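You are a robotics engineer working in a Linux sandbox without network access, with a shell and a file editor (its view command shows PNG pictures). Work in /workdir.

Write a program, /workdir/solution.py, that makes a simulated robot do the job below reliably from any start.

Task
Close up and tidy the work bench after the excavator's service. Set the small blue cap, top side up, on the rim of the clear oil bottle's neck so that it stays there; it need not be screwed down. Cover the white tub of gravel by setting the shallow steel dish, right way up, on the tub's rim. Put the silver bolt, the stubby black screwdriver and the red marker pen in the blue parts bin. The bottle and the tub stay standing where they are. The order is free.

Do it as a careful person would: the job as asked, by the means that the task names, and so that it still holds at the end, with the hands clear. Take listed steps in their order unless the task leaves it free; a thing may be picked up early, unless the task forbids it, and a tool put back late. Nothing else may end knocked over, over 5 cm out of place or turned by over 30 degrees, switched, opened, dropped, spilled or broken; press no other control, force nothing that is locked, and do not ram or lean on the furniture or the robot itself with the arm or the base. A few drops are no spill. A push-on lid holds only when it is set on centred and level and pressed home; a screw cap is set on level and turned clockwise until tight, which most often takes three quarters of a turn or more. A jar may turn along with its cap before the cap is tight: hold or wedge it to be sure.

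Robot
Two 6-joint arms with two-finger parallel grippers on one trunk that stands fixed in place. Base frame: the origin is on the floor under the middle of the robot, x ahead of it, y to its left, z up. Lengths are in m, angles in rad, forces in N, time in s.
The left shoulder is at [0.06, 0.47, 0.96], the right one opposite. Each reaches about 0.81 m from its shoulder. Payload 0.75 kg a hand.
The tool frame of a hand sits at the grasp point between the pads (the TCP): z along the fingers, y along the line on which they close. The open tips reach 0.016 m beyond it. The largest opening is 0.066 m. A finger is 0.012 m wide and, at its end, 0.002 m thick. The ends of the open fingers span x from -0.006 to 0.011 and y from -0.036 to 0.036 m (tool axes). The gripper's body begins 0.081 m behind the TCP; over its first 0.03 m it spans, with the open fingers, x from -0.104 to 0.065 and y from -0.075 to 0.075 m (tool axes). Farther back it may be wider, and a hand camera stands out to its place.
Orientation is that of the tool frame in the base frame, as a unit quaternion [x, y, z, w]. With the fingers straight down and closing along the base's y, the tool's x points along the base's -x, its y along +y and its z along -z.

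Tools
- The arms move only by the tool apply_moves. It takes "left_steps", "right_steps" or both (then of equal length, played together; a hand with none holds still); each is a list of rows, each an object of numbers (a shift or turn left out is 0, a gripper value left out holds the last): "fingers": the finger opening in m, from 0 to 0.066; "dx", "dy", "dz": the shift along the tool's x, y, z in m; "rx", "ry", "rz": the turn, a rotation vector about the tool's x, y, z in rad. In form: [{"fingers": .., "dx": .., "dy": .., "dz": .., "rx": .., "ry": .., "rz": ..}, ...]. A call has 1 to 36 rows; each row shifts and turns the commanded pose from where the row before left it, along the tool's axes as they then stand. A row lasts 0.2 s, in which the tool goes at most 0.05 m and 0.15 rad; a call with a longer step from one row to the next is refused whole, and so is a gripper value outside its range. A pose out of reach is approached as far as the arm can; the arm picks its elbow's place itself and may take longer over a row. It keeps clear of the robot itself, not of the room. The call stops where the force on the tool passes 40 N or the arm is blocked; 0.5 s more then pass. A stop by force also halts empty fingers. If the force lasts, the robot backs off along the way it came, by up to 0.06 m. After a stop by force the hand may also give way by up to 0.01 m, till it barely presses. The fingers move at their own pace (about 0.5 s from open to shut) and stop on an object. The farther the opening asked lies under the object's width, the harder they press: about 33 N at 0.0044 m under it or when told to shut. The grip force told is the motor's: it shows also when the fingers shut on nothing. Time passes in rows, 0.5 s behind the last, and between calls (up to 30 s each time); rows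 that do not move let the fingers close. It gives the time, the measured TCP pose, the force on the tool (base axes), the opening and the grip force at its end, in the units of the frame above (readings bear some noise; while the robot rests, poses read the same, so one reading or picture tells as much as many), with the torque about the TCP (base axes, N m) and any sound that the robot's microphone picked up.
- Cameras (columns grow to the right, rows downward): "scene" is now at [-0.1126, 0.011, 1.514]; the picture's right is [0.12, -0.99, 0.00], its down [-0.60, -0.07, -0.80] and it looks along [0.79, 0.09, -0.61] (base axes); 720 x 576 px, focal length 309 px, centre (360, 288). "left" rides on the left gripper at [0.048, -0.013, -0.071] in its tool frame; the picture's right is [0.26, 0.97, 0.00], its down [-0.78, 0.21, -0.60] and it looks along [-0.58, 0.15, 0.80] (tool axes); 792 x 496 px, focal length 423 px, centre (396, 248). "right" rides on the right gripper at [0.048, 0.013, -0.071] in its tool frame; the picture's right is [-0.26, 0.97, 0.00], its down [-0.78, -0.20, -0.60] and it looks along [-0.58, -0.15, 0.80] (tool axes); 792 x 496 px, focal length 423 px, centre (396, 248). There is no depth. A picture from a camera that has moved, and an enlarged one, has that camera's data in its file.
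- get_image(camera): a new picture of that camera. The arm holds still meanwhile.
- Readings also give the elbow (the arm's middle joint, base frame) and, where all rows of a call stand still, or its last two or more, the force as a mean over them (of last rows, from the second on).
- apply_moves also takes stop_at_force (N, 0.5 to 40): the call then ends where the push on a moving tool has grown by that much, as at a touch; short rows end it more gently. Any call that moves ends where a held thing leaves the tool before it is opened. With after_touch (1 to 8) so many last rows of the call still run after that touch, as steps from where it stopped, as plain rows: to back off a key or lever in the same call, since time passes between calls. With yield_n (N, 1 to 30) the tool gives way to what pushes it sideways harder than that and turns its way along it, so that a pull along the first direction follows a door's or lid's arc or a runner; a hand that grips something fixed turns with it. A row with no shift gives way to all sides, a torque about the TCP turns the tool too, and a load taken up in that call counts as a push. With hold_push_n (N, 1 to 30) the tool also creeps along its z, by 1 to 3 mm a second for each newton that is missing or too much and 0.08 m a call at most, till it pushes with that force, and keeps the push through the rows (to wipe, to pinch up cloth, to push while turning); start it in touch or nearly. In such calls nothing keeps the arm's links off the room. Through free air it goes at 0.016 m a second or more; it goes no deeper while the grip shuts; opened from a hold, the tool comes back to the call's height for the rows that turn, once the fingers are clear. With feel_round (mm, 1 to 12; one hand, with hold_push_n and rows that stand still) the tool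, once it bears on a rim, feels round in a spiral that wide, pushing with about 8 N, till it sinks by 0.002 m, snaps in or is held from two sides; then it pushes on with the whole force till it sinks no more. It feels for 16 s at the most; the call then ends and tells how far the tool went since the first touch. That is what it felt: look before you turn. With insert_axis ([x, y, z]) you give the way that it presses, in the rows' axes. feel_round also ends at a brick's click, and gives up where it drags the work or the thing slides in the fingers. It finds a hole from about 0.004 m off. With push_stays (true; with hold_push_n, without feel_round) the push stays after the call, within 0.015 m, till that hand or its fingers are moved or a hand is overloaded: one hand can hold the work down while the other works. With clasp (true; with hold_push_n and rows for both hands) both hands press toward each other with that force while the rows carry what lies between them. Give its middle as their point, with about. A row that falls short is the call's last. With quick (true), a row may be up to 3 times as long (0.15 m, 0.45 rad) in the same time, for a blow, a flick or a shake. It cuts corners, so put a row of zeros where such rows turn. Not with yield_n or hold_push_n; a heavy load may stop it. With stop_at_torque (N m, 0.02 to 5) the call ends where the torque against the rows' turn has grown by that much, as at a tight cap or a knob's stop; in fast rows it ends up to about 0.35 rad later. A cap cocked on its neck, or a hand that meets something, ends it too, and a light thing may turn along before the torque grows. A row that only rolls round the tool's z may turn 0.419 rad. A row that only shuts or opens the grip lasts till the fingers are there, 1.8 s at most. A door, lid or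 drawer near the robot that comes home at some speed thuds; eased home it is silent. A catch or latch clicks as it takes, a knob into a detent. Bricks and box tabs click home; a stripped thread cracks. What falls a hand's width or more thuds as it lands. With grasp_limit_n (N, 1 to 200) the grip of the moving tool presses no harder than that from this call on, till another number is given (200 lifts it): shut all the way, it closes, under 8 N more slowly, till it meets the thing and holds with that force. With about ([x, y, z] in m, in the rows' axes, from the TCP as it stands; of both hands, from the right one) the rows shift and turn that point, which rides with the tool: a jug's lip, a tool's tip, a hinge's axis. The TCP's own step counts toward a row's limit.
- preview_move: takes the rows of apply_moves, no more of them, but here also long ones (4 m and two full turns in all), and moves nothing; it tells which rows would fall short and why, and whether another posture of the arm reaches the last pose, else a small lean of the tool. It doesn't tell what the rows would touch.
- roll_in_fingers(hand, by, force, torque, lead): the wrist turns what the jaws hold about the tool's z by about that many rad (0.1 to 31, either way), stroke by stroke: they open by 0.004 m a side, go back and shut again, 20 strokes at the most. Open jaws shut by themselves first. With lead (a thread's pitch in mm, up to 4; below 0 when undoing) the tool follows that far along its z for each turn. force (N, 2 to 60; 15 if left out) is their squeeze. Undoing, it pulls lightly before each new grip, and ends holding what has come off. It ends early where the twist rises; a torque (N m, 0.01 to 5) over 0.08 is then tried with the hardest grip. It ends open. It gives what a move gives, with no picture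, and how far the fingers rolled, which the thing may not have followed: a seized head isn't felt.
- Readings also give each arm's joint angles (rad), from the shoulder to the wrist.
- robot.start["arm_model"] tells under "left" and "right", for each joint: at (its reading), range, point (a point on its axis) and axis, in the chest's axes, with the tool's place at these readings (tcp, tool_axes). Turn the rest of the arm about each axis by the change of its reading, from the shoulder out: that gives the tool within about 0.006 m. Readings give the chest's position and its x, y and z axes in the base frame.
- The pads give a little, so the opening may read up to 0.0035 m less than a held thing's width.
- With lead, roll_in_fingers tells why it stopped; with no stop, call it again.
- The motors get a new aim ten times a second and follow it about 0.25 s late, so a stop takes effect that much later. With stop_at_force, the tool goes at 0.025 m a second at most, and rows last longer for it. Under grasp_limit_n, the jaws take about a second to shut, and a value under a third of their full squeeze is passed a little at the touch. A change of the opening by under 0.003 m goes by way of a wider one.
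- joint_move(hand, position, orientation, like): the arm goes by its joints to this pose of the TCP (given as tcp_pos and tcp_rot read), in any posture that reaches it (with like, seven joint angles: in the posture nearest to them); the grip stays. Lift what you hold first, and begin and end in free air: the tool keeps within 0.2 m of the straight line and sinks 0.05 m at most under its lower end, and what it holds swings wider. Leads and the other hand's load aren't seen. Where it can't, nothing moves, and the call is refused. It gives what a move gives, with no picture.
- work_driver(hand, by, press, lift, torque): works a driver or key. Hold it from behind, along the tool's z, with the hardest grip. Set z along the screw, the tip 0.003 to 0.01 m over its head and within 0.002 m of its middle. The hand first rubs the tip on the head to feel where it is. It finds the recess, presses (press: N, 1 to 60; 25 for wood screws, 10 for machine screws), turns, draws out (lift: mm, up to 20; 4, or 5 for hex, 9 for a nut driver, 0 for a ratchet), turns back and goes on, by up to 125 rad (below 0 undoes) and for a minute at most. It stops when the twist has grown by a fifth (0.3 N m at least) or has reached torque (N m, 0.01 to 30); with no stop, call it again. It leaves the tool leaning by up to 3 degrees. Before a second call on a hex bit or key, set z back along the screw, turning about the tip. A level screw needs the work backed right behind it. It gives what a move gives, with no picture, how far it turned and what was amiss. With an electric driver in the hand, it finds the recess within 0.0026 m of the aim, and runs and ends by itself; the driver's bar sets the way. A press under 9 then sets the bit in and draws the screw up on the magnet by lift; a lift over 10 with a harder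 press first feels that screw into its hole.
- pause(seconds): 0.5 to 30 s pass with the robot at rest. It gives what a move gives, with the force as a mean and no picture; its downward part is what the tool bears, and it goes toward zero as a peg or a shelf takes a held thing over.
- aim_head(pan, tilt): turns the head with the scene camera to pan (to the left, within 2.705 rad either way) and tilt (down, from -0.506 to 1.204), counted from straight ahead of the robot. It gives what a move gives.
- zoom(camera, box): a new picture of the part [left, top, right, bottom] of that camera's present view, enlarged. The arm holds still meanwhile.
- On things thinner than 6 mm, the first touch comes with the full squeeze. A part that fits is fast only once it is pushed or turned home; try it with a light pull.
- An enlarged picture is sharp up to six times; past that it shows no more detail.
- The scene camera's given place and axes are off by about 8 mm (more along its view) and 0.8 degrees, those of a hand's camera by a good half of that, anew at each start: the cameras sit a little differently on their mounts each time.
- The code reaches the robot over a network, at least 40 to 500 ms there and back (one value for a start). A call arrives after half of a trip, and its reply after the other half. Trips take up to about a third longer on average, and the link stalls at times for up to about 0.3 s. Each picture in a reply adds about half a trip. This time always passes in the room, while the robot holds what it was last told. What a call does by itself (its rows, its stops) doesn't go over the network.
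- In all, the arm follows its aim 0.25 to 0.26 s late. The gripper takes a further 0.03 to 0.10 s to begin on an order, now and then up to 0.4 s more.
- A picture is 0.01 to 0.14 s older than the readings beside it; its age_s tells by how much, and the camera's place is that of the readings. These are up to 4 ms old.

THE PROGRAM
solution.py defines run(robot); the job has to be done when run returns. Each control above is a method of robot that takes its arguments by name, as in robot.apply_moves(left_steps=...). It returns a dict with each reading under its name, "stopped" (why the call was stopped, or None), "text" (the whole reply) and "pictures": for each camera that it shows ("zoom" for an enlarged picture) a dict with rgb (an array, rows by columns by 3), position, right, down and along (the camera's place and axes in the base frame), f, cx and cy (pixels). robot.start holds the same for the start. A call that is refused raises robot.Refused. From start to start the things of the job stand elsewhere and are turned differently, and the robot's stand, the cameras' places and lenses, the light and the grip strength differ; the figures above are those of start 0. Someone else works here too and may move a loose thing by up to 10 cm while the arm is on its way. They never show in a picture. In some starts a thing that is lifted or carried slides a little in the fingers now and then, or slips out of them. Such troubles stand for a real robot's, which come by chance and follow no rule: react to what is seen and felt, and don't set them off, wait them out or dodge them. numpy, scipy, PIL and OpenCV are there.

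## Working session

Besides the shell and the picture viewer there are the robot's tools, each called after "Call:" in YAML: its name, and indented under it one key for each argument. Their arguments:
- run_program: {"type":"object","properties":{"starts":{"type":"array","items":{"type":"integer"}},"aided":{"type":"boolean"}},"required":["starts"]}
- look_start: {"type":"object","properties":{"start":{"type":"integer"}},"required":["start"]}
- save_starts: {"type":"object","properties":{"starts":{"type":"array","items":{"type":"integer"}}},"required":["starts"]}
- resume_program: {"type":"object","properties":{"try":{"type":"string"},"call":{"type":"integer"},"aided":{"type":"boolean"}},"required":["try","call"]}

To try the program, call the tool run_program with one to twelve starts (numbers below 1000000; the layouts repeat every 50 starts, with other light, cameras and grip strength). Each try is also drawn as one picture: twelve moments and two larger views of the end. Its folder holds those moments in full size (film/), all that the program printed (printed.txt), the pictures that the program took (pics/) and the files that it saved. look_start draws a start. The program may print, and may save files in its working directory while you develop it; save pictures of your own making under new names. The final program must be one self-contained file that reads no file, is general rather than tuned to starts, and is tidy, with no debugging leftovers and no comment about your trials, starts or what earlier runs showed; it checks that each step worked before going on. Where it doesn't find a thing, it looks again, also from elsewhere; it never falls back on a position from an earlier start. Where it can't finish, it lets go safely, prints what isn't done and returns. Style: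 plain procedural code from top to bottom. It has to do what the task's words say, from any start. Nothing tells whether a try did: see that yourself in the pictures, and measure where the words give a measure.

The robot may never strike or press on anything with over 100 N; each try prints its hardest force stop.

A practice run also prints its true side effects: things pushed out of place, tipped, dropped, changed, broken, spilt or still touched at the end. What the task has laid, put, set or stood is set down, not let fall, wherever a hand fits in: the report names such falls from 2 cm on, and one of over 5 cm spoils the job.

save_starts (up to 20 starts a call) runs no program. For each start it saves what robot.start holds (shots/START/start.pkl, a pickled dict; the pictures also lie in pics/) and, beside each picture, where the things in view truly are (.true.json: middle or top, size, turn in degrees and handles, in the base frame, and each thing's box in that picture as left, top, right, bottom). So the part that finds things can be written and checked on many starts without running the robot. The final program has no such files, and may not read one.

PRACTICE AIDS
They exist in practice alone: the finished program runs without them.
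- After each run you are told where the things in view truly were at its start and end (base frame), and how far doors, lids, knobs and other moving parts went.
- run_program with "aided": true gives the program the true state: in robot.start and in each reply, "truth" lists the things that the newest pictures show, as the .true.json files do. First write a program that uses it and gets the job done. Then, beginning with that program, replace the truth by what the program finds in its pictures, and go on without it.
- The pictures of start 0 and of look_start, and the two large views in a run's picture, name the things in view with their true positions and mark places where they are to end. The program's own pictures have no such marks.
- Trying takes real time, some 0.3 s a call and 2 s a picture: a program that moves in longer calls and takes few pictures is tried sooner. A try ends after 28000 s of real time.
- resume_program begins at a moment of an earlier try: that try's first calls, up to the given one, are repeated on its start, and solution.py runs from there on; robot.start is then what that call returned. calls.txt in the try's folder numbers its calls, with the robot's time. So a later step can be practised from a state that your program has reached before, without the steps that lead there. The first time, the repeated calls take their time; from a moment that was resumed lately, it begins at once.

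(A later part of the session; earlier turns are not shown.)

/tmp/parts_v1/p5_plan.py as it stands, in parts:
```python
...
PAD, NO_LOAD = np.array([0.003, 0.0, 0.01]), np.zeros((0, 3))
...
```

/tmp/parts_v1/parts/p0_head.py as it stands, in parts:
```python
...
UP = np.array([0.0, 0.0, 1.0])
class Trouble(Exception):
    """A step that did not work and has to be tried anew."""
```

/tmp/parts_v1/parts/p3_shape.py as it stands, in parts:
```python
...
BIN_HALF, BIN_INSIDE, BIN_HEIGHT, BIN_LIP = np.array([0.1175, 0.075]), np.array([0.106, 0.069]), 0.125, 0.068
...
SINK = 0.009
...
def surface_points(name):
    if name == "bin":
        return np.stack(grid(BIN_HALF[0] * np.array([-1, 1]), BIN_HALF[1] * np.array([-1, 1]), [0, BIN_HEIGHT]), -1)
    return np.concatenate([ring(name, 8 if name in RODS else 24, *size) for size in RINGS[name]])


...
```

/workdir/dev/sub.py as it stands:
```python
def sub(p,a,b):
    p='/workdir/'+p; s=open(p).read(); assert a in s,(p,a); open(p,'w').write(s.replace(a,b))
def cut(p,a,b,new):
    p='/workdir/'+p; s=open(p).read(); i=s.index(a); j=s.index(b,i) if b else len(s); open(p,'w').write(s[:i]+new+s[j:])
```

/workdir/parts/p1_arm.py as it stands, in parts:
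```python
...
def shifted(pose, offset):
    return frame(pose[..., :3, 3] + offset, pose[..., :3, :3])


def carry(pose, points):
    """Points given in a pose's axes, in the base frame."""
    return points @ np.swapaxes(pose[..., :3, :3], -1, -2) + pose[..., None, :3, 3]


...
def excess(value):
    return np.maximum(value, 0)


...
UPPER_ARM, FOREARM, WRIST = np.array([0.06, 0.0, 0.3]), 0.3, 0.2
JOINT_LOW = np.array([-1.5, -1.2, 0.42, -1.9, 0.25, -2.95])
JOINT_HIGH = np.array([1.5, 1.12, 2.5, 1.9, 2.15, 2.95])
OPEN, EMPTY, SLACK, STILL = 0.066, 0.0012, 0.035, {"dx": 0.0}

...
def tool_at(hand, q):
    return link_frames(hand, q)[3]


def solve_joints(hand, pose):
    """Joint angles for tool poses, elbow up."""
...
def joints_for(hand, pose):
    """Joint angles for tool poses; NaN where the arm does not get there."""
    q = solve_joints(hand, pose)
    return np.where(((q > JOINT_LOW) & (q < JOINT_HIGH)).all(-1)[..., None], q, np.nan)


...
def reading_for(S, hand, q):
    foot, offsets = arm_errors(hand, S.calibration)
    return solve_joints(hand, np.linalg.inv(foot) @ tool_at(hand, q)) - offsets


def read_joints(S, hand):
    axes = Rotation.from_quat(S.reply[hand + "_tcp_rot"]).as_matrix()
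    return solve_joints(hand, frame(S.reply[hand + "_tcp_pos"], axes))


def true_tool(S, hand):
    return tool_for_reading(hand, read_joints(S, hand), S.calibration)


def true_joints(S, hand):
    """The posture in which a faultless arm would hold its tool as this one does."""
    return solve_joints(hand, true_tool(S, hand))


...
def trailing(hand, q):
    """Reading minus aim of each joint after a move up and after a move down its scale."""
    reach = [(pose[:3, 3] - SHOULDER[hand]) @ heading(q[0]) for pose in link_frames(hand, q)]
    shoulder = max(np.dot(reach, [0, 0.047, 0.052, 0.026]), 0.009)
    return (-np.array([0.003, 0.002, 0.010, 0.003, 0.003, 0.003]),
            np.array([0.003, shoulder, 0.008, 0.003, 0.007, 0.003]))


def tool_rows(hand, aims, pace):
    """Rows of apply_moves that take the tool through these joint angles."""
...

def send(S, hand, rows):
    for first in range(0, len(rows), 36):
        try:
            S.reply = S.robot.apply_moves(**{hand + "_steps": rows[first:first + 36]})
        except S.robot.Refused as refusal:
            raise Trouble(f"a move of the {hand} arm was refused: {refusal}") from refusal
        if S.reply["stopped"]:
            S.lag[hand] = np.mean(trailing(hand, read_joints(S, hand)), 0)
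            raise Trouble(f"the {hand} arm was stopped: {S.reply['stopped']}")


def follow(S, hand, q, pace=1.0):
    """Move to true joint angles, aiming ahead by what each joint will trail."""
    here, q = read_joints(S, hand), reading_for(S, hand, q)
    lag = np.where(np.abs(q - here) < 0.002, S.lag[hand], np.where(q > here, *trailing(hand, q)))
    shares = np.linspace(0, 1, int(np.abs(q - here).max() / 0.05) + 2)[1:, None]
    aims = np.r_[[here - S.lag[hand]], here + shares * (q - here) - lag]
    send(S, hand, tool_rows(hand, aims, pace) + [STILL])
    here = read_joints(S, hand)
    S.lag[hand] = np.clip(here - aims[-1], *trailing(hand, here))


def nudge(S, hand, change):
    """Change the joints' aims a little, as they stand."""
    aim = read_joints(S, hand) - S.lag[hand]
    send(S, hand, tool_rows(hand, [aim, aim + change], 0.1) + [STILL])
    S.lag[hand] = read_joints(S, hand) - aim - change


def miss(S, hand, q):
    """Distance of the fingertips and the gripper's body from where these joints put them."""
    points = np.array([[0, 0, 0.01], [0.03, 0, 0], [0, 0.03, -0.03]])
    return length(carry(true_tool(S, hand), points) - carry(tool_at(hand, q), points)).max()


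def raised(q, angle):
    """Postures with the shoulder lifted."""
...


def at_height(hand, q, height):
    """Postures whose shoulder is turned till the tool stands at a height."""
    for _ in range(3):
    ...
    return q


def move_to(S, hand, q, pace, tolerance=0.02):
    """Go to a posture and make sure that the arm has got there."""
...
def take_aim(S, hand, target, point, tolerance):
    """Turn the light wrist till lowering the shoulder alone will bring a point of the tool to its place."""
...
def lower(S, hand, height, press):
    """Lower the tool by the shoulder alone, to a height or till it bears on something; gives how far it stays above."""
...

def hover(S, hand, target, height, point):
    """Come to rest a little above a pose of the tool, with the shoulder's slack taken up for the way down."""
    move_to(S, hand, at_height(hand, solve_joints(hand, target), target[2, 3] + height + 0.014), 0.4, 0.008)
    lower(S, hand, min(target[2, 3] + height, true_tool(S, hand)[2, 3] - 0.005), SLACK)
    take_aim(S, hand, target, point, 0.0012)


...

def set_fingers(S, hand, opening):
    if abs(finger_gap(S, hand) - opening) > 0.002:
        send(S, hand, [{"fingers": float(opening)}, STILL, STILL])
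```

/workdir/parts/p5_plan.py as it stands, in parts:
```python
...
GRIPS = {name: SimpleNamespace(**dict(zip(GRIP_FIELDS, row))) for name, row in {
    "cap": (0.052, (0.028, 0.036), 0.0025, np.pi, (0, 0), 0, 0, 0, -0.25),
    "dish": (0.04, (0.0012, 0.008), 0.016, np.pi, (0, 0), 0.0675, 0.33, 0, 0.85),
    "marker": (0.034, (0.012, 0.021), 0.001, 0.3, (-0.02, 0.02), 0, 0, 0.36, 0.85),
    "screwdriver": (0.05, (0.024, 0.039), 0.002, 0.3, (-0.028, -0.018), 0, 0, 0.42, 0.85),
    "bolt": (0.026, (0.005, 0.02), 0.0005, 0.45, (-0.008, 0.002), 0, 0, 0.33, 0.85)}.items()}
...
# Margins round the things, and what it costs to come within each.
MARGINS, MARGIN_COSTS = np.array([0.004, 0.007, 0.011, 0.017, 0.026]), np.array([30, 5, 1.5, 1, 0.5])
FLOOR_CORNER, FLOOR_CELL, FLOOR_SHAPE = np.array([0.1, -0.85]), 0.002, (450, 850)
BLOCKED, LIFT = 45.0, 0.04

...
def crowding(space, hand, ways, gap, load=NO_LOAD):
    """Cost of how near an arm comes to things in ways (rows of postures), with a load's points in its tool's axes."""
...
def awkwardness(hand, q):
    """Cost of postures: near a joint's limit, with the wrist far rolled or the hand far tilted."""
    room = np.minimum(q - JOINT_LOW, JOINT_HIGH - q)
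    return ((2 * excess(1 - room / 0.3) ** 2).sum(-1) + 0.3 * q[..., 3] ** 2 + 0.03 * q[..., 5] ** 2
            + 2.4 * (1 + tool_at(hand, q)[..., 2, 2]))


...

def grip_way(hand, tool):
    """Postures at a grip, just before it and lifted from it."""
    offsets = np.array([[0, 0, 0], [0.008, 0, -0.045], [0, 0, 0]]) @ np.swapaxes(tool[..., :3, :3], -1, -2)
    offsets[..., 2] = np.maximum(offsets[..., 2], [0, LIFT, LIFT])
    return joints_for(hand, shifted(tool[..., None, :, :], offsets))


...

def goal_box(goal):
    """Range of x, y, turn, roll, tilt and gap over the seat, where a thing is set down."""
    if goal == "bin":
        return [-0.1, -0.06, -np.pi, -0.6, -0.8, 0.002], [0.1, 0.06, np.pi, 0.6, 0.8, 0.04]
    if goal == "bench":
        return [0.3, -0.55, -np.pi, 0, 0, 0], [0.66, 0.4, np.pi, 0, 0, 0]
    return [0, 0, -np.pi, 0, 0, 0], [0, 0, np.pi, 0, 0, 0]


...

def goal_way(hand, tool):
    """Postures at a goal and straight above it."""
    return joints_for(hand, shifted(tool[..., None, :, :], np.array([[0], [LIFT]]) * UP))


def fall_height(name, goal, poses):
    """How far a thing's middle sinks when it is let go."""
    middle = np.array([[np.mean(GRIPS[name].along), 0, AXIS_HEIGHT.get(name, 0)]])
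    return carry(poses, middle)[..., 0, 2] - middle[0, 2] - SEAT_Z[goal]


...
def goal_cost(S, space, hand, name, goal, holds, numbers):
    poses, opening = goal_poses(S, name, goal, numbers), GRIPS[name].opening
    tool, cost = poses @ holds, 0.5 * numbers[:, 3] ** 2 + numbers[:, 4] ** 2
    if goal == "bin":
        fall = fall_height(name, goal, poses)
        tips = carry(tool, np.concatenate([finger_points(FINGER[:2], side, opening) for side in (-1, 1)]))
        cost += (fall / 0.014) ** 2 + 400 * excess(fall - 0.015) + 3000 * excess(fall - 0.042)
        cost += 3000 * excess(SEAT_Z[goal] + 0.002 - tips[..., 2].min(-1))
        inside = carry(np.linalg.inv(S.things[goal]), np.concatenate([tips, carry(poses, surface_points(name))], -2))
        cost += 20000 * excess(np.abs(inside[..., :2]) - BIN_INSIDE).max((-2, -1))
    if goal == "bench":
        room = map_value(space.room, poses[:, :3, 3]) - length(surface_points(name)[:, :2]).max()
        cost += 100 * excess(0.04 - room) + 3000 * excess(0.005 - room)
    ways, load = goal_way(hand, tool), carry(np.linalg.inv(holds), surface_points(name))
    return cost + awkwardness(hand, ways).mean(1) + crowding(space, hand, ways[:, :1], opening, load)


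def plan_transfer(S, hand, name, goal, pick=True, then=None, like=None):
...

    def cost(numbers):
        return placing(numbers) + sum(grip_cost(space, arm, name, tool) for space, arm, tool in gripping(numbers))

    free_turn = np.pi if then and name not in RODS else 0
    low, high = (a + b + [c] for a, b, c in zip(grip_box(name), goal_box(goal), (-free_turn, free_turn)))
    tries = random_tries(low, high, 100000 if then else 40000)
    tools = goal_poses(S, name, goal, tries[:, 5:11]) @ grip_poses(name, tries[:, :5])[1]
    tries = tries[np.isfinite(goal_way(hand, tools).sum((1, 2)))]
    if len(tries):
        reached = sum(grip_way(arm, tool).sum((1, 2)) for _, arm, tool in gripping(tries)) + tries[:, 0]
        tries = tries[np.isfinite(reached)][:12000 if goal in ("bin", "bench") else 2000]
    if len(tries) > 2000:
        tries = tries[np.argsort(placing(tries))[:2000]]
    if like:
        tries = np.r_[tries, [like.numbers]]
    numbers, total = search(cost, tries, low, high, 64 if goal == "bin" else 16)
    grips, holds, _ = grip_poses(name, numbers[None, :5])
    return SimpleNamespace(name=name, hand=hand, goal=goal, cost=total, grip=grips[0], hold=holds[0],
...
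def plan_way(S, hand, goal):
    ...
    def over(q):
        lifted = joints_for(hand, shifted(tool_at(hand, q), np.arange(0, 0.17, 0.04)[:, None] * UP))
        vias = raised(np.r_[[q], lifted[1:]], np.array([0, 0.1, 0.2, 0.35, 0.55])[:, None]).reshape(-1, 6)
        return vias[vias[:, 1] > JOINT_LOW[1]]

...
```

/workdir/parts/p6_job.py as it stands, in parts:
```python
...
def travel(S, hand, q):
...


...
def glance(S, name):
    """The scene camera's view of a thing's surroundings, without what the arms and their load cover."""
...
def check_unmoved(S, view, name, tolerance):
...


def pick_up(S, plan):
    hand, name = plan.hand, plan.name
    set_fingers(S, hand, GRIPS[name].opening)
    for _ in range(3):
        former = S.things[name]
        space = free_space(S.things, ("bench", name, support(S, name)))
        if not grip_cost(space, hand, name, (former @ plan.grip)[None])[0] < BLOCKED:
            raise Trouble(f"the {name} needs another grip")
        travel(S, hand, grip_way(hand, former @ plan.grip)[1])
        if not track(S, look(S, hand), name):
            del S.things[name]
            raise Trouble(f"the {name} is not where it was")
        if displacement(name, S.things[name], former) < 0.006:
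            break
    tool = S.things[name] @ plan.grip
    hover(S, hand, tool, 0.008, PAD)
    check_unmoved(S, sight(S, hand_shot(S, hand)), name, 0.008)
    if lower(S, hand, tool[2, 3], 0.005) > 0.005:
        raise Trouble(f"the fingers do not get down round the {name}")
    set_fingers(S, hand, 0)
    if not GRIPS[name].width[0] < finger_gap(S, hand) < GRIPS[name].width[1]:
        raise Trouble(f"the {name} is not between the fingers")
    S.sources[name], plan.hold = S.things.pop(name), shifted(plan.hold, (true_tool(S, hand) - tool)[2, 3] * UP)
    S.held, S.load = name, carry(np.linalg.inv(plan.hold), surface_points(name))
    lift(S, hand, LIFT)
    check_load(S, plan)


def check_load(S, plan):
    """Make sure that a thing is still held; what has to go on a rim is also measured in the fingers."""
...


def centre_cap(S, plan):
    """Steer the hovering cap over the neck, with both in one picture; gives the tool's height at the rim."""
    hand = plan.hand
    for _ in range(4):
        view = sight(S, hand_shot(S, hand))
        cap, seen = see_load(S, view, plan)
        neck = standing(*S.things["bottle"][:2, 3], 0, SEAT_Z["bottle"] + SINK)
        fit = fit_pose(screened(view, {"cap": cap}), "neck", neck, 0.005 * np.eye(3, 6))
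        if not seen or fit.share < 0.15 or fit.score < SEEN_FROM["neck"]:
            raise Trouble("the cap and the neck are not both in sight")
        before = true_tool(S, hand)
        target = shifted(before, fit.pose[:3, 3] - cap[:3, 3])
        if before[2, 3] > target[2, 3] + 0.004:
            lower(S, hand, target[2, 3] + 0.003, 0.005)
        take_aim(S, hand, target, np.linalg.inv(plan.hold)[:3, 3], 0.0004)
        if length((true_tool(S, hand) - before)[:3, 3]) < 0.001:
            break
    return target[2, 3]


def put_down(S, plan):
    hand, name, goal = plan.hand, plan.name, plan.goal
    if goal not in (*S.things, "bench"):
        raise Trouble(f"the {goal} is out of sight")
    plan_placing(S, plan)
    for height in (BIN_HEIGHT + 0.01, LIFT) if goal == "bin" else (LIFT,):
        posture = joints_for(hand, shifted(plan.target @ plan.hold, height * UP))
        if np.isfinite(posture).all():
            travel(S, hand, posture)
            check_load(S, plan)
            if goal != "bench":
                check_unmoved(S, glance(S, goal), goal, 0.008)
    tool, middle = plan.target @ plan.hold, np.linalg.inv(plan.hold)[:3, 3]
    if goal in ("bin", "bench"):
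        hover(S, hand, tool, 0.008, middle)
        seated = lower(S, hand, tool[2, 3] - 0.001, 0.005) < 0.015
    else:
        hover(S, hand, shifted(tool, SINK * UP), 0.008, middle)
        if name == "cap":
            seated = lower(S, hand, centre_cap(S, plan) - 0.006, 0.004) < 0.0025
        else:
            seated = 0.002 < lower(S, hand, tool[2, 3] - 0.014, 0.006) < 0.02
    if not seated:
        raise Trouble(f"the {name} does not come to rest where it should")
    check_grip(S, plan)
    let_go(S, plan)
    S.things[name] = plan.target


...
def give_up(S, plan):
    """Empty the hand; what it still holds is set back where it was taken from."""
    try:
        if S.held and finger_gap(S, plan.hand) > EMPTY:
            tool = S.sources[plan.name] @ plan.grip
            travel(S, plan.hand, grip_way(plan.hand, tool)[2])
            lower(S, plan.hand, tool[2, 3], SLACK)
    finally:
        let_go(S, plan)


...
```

```bash
cd /workdir && cat > /tmp/ed.py <<'E'
exec(open('/workdir/dev/sub.py').read())
sub('parts/p1_arm.py','JOINT_LOW = np.array([-1.5, -1.2, 0.42,','JOINT_LOW = np.array([-1.5, -1.2, 0.5,')
sub('parts/p1_arm.py','OPEN, EMPTY, SLACK, STILL = 0.066, 0.0012, 0.035, {"dx": 0.0}','''# With the elbow straighter than this, the joints' friction alone can read as enough force for a stop.
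STRETCHED = 1.0
OPEN, EMPTY, STILL = 0.066, 0.0012, {"dx": 0.0}''')
cut('parts/p1_arm.py','def send(','def miss(','''def send(S, hand, rows):
    """Play some rows; tells whether all of them ran."""
    for first in range(0, len(rows), 36):
        try:
            S.reply = S.robot.apply_moves(**{hand + "_steps": rows[first:first + 36]})
        except S.robot.Refused as refusal:
            raise Trouble(f"a move of the {hand} arm was refused: {refusal}") from refusal
        if S.reply["stopped"]:
            S.lag[hand] = np.mean(trailing(hand, read_joints(S, hand)), 0)
            if "force" in S.reply["stopped"] and read_joints(S, hand)[2] < STRETCHED:
                return False
            raise Trouble(f"the {hand} arm was {S.reply['stopped']}")
    return True


def follow(S, hand, q, pace):
    """Move to true joint angles, aiming ahead by what each joint will trail."""
    here, q = read_joints(S, hand), reading_for(S, hand, q)
    lag = np.where(np.abs(q - here) < 0.002, S.lag[hand], np.where(q > here, *trailing(hand, q)))
    shares = np.linspace(0, 1, int(np.abs(q - here).max() / 0.05) + 2)[1:, None]
    aims = np.r_[[here - S.lag[hand]], here + shares * (q - here) - lag]
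    if send(S, hand, tool_rows(hand, aims, pace) + [STILL]):
        here = read_joints(S, hand)
        S.lag[hand] = np.clip(here - aims[-1], *trailing(hand, here))


def nudge(S, hand, change):
    """Change the joints' aims a little, as they stand."""
    aim = read_joints(S, hand) - S.lag[hand]
    if send(S, hand, tool_rows(hand, [aim, aim + change], 0.1) + [STILL]):
        S.lag[hand] = read_joints(S, hand) - aim - change


''')
cut('parts/p1_arm.py','def hover(','def set_fingers(','''def descend(S, hand, target, height, point):
    """Line up over a pose of the tool, and come down toward it by the shoulder alone."""
    move_to(S, hand, at_height(hand, solve_joints(hand, target), true_tool(S, hand)[2, 3]), 0.4, 0.01)
    take_aim(S, hand, target, point, 0.002)
    move_to(S, hand, at_height(hand, true_joints(S, hand), target[2, 3] + height), 0.4, 0.012)


def hover(S, hand, target, point):
    """Come to rest just above a pose of the tool, on the way down to it."""
    descend(S, hand, target, 0.02, point)
    lower(S, hand, target[2, 3] + 0.008, 0.012)
    take_aim(S, hand, target, point, 0.0012)


def lifted(hand, q, height):
    """A posture with the tool higher: straight up, or by the shoulder where that would stretch the arm."""
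    pose = shifted(tool_at(hand, q), height * UP)
    straight = joints_for(hand, pose)
    return straight if straight[2] > STRETCHED else at_height(hand, q, pose[2, 3])


def lift(S, hand, height):
    move_to(S, hand, lifted(hand, true_joints(S, hand), height), 0.4, 0.015)


''')
sub('parts/p5_plan.py','np.array([30, 5, 1.5, 1, 0.5])','np.array([30, 12, 2.5, 1, 0.5])')
sub('parts/p5_plan.py','''    """Cost of postures: near a joint's limit, with the wrist far rolled or the hand far tilted."""''','''    """Cost of postures: near a joint's limit, stretched, with the wrist far rolled or the hand far tilted."""''')
sub('parts/p5_plan.py','''            + 2.4 * (1 + tool_at''','''            + 6 * excess(STRETCHED - q[..., 2]) ** 2 + 2.4 * (1 + tool_at''')
cut('parts/p5_plan.py','def grip_way','def goal_box','''def arc(hand, tool, heights):
    """Postures at some heights over poses of the tool, from where the shoulder alone brings it down."""
    return at_height(hand, joints_for(hand, tool)[..., None, :], tool[..., None, 2, 3] + heights)


def before_grip(hand, tool):
    """The posture from which the hand's camera has a last look at what is to be gripped."""
    offset = tool[..., :3, :3] @ [0.008, 0, -0.045]
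    offset[..., 2] = np.maximum(offset[..., 2], LIFT)
    return joints_for(hand, shifted(tool, offset))


def grip_cost(space, hand, name, tool):
    ways = np.concatenate([arc(hand, tool, [0, 0.025]), before_grip(hand, tool)[:, None]], 1)
    return awkwardness(hand, ways).mean(1) + crowding(space, hand, ways, GRIPS[name].opening)


''')
cut('parts/p5_plan.py','def goal_way','def fall_height','')
sub('parts/p5_plan.py','''    ways, load = goal_way(hand, tool), carry(np.linalg.inv(holds), surface_points(name))
    return cost + awkwardness(hand, ways).mean(1) + crowding(space, hand, ways[:, :1], opening, load)''','''    ways = arc(hand, tool, [0, 0.035, 0.07, 0.105] if goal == "bin" else [0, LIFT])
    load = carry(np.linalg.inv(holds), surface_points(name))
    return cost + awkwardness(hand, ways[:, 0]) + crowding(space, hand, ways, opening, load)''')
sub('parts/p5_plan.py','np.isfinite(goal_way(hand, tools).sum((1, 2)))','np.isfinite(joints_for(hand, tools).sum(1))')
sub('parts/p5_plan.py','sum(grip_way(arm, tool).sum((1, 2)) for','sum((joints_for(arm, tool) + before_grip(arm, tool)).sum(1) for')
sub('parts/p5_plan.py','''        lifted = joints_for(hand, shifted(tool_at(hand, q), np.arange(0, 0.17, 0.04)[:, None] * UP))
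        vias = raised(np.r_[[q], lifted[1:]], np.array([0, 0.1, 0.2, 0.35, 0.55])[:, None]).reshape(-1, 6)
        return vias[vias[:, 1] > JOINT_LOW[1]]''','''        higher = [q] + [lifted(hand, q, height) for height in (0.04, 0.08, 0.12, 0.16)]
        vias = raised(np.array(higher), np.array([0, 0.1, 0.2, 0.35, 0.55])[:, None]).reshape(-1, 6)
        return vias[vias[:, 1] >= min(q[1], JOINT_LOW[1])]''')
sub('parts/p6_job.py','grip_way(hand, former @ plan.grip)[1]','before_grip(hand, former @ plan.grip)')
sub('parts/p6_job.py','hover(S, hand, tool, 0.008, PAD)','hover(S, hand, tool, PAD)')
cut('parts/p6_job.py','    for height in (BIN_HEIGHT + 0.01','    if not seated','''    travel(S, hand, arc(hand, plan.target @ plan.hold, BIN_HEIGHT + 0.015 if goal == "bin" else LIFT + SINK)[0])
    check_load(S, plan)
    tool, middle = plan.target @ plan.hold, np.linalg.inv(plan.hold)[:3, 3]
    if goal == "bin":
        check_unmoved(S, glance(S, goal), goal, 0.008)
        descend(S, hand, tool, 0.05, middle)
    if goal != "bench":
        check_unmoved(S, glance(S, goal), goal, 0.008)
    if goal in ("bin", "bench"):
        hover(S, hand, tool, middle)
        seated = lower(S, hand, tool[2, 3] - 0.001, 0.005) + fall_height(name, goal, plan.target) < MOST_FALL
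    else:
        hover(S, hand, shifted(tool, SINK * UP), middle)
        if name == "cap":
            seated = any(lower(S, hand, centre_cap(S, plan) - 0.006, 0.004) < 0.0025 for _ in range(3))
        else:
            seated = 0.002 < lower(S, hand, tool[2, 3] - 0.014, 0.006) < 0.02
''')
sub('parts/p6_job.py','''        if before[2, 3] > target[2, 3] + 0.004:
            lower(S, hand, target[2, 3] + 0.003, 0.005)
''','''        if before[2, 3] < target[2, 3] + 0.001:
            follow(S, hand, at_height(hand, true_joints(S, hand), target[2, 3] + 0.012), 0.4)
        lower(S, hand, target[2, 3] + 0.004, SLACK)
''')
sub('parts/p6_job.py','grip_way(plan.hand, tool)[2]','arc(plan.hand, tool, LIFT)[0]')
sub('parts/p5_plan.py','BLOCKED, LIFT = 45.0, 0.04','BLOCKED, LIFT, MOST_FALL = 45.0, 0.04, 0.042')
sub('parts/p5_plan.py','3000 * excess(fall - 0.042)','3000 * excess(fall + 0.005 - MOST_FALL)')
sub('parts/p1_arm.py','OPEN, EMPTY, STILL = 0.066, 0.0012, {"dx": 0.0}','OPEN, EMPTY, SLACK, STILL = 0.066, 0.0012, 0.035, {"dx": 0.0}')
E
python3 /tmp/ed.py && dev/build.sh dev/dbg.py dev/trace.py; export OMP_NUM_THREADS=1; time (python3 dev/plan_all.py "range(0,20)" > /tmp/pa0.txt &  python3 dev/plan_all.py "range(20,40)" > /tmp/pa1.txt; wait); cat /tmp/pa0.txt /tmp/pa1.txt | cut -c1-3,20-
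```

```text
1719 solution.py
 0  1 r 0.45| ma  l 6.6 e1.84/1.56 f 7 c 8| sc  l 6.4 e0.83/1.17 f11 c13| bo  l 5.6 e1.32/1.45 f13 c14| di  l 1.1 e0.81/1.05 ca  r 0.2 e1.52/1.38
 1 13 r 0.44| ma  l 4.2 e1.98/1.57 f15 c10| sc  l 1.3 e1.10/1.38 f 5 c18| bo  l 7.7 e0.72/1.49 f14 c 9| di  r 0.7 e0.83/1.94 ca  r 0.5 e2.01/0.91
 2 95 r 0.68| ma  l21.5 e1.96/0.60 f35 c 6| sc  l36.1 e1.54/0.58 f34 c 4| bo  l53.1 e0.92/0.50 f40 c 4| di  r 0.9 e0.83/1.73 ca  r 0.2 e1.62/1.62
 3  4 r 0.40| ma  l 4.7 e1.88/1.52 f11 c 6| sc  l 1.2 e1.13/1.70 f 8 c17| bo  l 2.7 e0.91/1.62 f13 c12| di  r 0.8 e0.84/1.50 ca  r 0.2 e2.02/0.96
 4 75 r 0.41| ma  l 4.3 e2.04/1.98 f 4 c 7| sc  l 2.0 e1.41/1.74 f 6 c11| bo  l 1.2 e1.30/1.78 f 8 c17| di  l 1.2 e1.47/0.84 ca  r 0.2 e1.78/1.48
 5 77 r 0.57| ma  l 4.5 e2.03/1.19 f 8 c 9| sc  l 4.9 e1.08/0.97 f 7 c13| bo  l 5.9 e0.72/1.10 f11 c 7| di  r 1.4 e0.79/1.49 ca  r 0.2 e1.45/1.60
 6 05 r 0.38| ma  l 5.1 e1.97/1.90 f10 c 7| sc  l 2.2 e0.95/1.97 f 8 c11| bo  l 2.0 e1.35/1.80 f 7 c13| di  l 1.4 e1.39/0.81 ca  r 0.2 e1.83/1.28
 7 78 r 0.42| ma  l 4.3 e1.89/1.80 f 2 c 7| sc  l 1.9 e1.35/1.78 f 5 c12| bo  l 2.4 e0.85/1.74 f12 c18| di  r 0.7 e0.86/1.40 ca  r 0.2 e2.02/1.47
 8 18 r 0.51| ma  l 4.3 e2.21/1.38 f 5 c 7| sc  l 1.9 e1.69/0.93 f 6 c12| bo  l 1.8 e1.39/1.28 f 5 c13| di  l 0.4 e1.01/0.92 ca  r 0.5 e1.78/0.92
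 9  1 r 0.54| ma  l 4.0 e2.06/0.80 f15 c11| sc  l 1.1 e1.28/0.96 f 4 c20| bo  l10.5 e0.64/1.13 f13 c12| di  r 0.3 e1.03/1.95 ca  r 0.2 e1.80/1.16
10 -1 r 0.51| ma  l 4.4 e2.23/1.25 f 2 c 7| sc  l 1.0 e1.29/1.08 f 7 c18| bo  l 2.7 e0.99/1.03 f12 c12| di  r 1.8 e0.89/1.52 ca  r 0.2 e2.02/1.58
11 63 r 0.57| ma  l 5.8 e2.07/1.03 f 4 c 7| sc  l 2.1 e1.06/0.95 f 6 c12| bo  l 2.1 e0.86/1.19 f 6 c11| di  r 1.4 e0.79/1.41 ca  r 0.2 e1.63/1.37
12 71 r 0.51| ma  l 3.6 e1.94/1.52 f15 c11| sc  l 1.9 e1.44/1.27 f 4 c12| bo  l 2.9 e0.90/1.34 f10 c12| di  r 0.9 e0.82/1.86 ca  r 1.0 e1.71/1.71
13 77 r 0.52| ma  l 6.8 e1.36/1.23 f10 c 7| sc  l 2.6 e1.43/1.27 f 9 c12| bo  l 2.1 e1.24/1.24 f10 c11| di  l 0.7 e0.92/0.93 ca  r 0.5 e2.00/0.91
14 69 r 0.49| ma  l 5.2 e1.91/1.21 f 2 c 7| sc  l 1.0 e1.25/1.47 f 8 c20| bo  l 2.8 e1.13/1.58 f 9 c14| di  l 1.0 e1.32/0.85 ca  r 0.2 e1.53/0.93
15 89 r 0.54| ma  l 4.4 e1.34/1.03 f 8 c 7| sc  l 3.4 e1.15/0.87 f11 c11| bo  l 6.2 e0.74/0.91 f12 c11| di  r 1.5 e0.80/1.76 ca  r 0.2 e1.37/1.44
16 79 r 0.52| ma  l 3.7 e1.62/0.95 f16 c10| sc  l 1.7 e1.35/1.16 f 4 c13| bo  l 2.7 e0.98/1.25 f13 c13| di* r 0.6 e1.15/1.21 ca  r 0.2 e1.56/1.01
17 66 r 0.61| ma  l 4.2 e2.06/0.92 f17 c12| sc  l 4.7 e1.11/0.65 f15 c11| bo  l 4.3 e0.76/0.98 f12 c11| di  r 1.5 e0.82/1.63 ca  r 0.4 e1.77/0.92
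18 67 r 0.41| ma  l 4.3 e2.14/1.74 f 7 c 7| sc  l 2.0 e1.88/1.73 f 4 c11| bo  l 3.6 e1.42/1.89 f10 c13| di  l 0.8 e1.17/1.00 ca  r 0.2 e1.91/1.07
19 68 r 0.51| ma  l 4.3 e1.58/1.57 f 5 c 6| sc  l 2.8 e1.67/1.27 f 5 c10| bo  l26.2 e0.81/1.26 f31 c13| di  l 1.5 e0.79/1.32 ca  r 0.6 e1.81/0.91
20 14 r 0.45| ma  l 4.5 e1.90/1.30 f 7 c 8| sc  l 0.9 e0.99/1.54 f 3 c18| bo  l 3.1 e0.90/1.42 f 8 c11| di  r 2.8 e0.78/1.89 ca  r 0.2 e2.02/1.51
21 10 r 0.56| ma  l 4.3 e1.80/1.07 f 4 c 8| sc  l 5.1 e2.15/1.03 f13 c11| bo  l 4.6 e0.83/0.86 f14 c12| di  l 1.7 e1.04/0.81 ca  r 0.8 e1.55/1.21
22 76 r 0.51| ma  l 4.3 e2.13/1.31 f 2 c 9| sc  l 2.4 e1.02/1.48 f10 c12| bo  l 2.7 e0.90/1.30 f12 c13| di  r 0.8 e0.85/1.88 ca  r 1.2 e1.92/0.84
23 -8 r 0.54| ma  l 4.1 e1.61/1.08 f 2 c 7| sc  l 1.1 e1.12/0.94 f 7 c18| bo  l 2.6 e1.36/0.84 f11 c11| di  l 2.0 e1.26/0.79 ca  r 0.5 e1.75/0.91
24 80 r 0.52| ma  l 4.2 e2.14/1.13 f 3 c 7| sc  l 4.1 e2.02/1.20 f 9 c18| bo  l 2.1 e1.13/1.21 f 7 c12| di  r 0.7 e0.78/1.79 ca  r 0.4 e1.96/0.92
25 74 r 0.50| ma  l 4.2 e1.97/1.25 f 3 c 7| sc  l 2.9 e0.81/1.17 f 9 c19| bo  l 2.1 e0.90/1.27 f 8 c11| di* r 7.4 e0.83/1.23 ca  r 0.2 e1.60/1.19
26 50 r 0.46| ma  l 4.7 e1.73/0.90 f 9 c 8| sc  l 2.2 e0.84/1.34 f10 c19| bo  l 3.6 e0.78/1.36 f 7 c10| di  r 0.3 e1.16/1.71 ca  r 0.2 e1.96/1.72
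27 26 r 0.46| ma  l 6.0 e1.88/1.20 f14 c 7| sc  l10.8 e0.82/1.25 f11 c12| bo  l 1.8 e0.88/1.52 f 4 c12| di  r 3.0 e0.64/1.38 ca  r 0.2 e1.55/1.18
28 -6 r 0.60| ma  l 4.6 e1.09/0.85 f 6 c 8| sc  l 5.6 e1.01/0.76 f13 c12| bo  l 7.5 e0.74/0.99 f 8 c12| di* r 1.1 e0.81/1.09 ca  r 0.2 e1.35/0.94
29 70 r 0.58| ma  l 2.3 e1.89/0.98 f 7 c11| sc  l 0.7 e1.45/0.96 f 4 c19| bo  l 2.4 e0.84/0.95 f 7 c12| di  r 3.1 e0.65/1.54 ca  r 0.8 e1.41/1.73
30  0 r 0.55| ma  l 4.4 e1.68/0.99 f 7 c 7| sc  l 2.9 e1.68/0.97 f 5 c11| bo  l 2.3 e1.51/0.82 f 6 c12| di* r 0.3 e0.98/1.06 ca  r 1.0 e1.29/1.54
31 10 r 0.39| ma  l 4.4 e2.24/1.84 f 4 c 7| sc  l 1.2 e1.61/1.71 f 8 c18| bo  l 1.9 e1.03/1.60 f 7 c12| di  l 1.2 e1.51/0.83 ca  r 0.2 e1.75/1.39
32 21 r 0.49| ma  l 4.0 e1.46/0.97 f15 c11| sc  l 1.1 e1.06/1.27 f 7 c20| bo  l 9.6 e0.62/0.98 f11 c 7| di* r 0.4 e0.73/1.10 ca  r 0.3 e1.00/1.30
33  1 r 0.60| ma  l 7.6 e1.77/0.78 f15 c 6| sc  l 4.8 e0.93/0.82 f12 c12| bo  l16.2 e0.84/0.69 f16 c 7| di  l 3.8 e1.08/0.74 ca  r 0.2 e1.60/0.96
34  5 r 0.50| ma  l 4.1 e1.69/0.89 f15 c11| sc  l 2.2 e1.49/1.14 f 5 c16| bo  l 5.0 e1.49/1.06 f13 c13| di  l 0.7 e0.83/1.28 ca  r 0.2 e1.78/1.49
35  1 r 0.42| ma  l 4.4 e1.55/1.57 f 8 c 7| sc  l 2.0 e1.18/1.55 f 5 c14| bo  l 2.2 e0.92/1.55 f 5 c11| di  r 0.7 e0.85/1.46 ca  r 0.3 e1.92/0.93
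36 -1 r 0.60| ma  l 4.2 e1.29/0.78 f17 c11| sc  l 5.2 e1.25/0.74 f11 c11| bo  l10.4 e0.95/0.93 f20 c 8| di  l 1.9 e0.81/0.95 ca  r 0.3 e1.40/0.93
37  6 r 0.52| ma  l 8.0 e1.75/0.97 f 4 c 8| sc  l 9.1 e0.76/1.14 f 6 c18| bo  l 4.2 e0.76/0.86 f15 c12| di  r 0.8 e0.83/2.03 ca  r 3.0 e1.01/1.85
38 22 r 0.63| ma  l 8.0 e1.12/0.76 f10 c 8| sc  l15.4 e1.63/0.68 f22 c 7| bo  l 9.3 e0.82/0.82 f20 c 6| di  l 1.8 e1.05/0.80 ca  r 1.8 e1.10/0.82
39 -9 r 0.45| ma  l 3.0 e1.83/1.16 f11 c10| sc  l 0.9 e1.33/1.39 f 6 c19| bo  l 6.0 e1.13/1.40 f17 c12| di  l 0.8 e0.96/0.87 ca  r 0.4 e1.35/1.57
real	7m4.260s
user	8m38.222s
sys	4m58.592s
```

```bash
cd /workdir; ls; ls parts dev; wc -l parts/*.py solution.py; cat dev/build.sh; cat dev/notes.sh
```

```text
__pycache__
dev
parts
pics
runs
shots
solution.py
start0
view
dev:
base.py
build.sh
cache.py
dbg.py
e2.py
e3.py
e4.py
e5.py
e6.py
e7.py
jt.py
kin.py
lib.py
mont.py
moved.py
notes.sh
pics.py
plan_all.py
reg.py
rim.py
shapefit.py
sub.py
t1.py
t2.py
t2.sh
t2s.py
t2v.py
t3.py
t4.py
t5.py
t6.py
t7.py
t8.py
t9.py
tags.py
trace.py
truth.py
v1.py
v2.py
v3.py
v4.py

parts:
p0_head.py
p1_arm.py
p2_cam.py
p3_shape.py
p4_find.py
p4_track.py
p5_plan.py
p6_job.py
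    19 parts/p0_head.py
   299 parts/p1_arm.py
   252 parts/p2_cam.py
    82 parts/p3_shape.py
   228 parts/p4_find.py
   140 parts/p4_track.py
   295 parts/p5_plan.py
   307 parts/p6_job.py
  1719 solution.py
  3341 total
#!/bin/bash
# usage: build.sh [dev files appended]
cd /workdir; cat parts/p*.py "$@" > solution.py; python3 -m py_compile solution.py && wc -l solution.py
#!/bin/bash
# noteworthy lines of runs
for d in runs/$1*; do echo "== $d"; grep -E "!!|Trying|Starting|Left for|Stopped|Not done|miss [0-9]|GONE|NOT FOUND|Traceback|Error|^PLAN|load .* False| gap 0.000" $d/printed.txt | grep -v "^ *[0-9]* find [a-z]* 0 " | sed -E 's/ T\[.*//; s/\(the readings.*//' | cut -c1-${2:-130}; done
```

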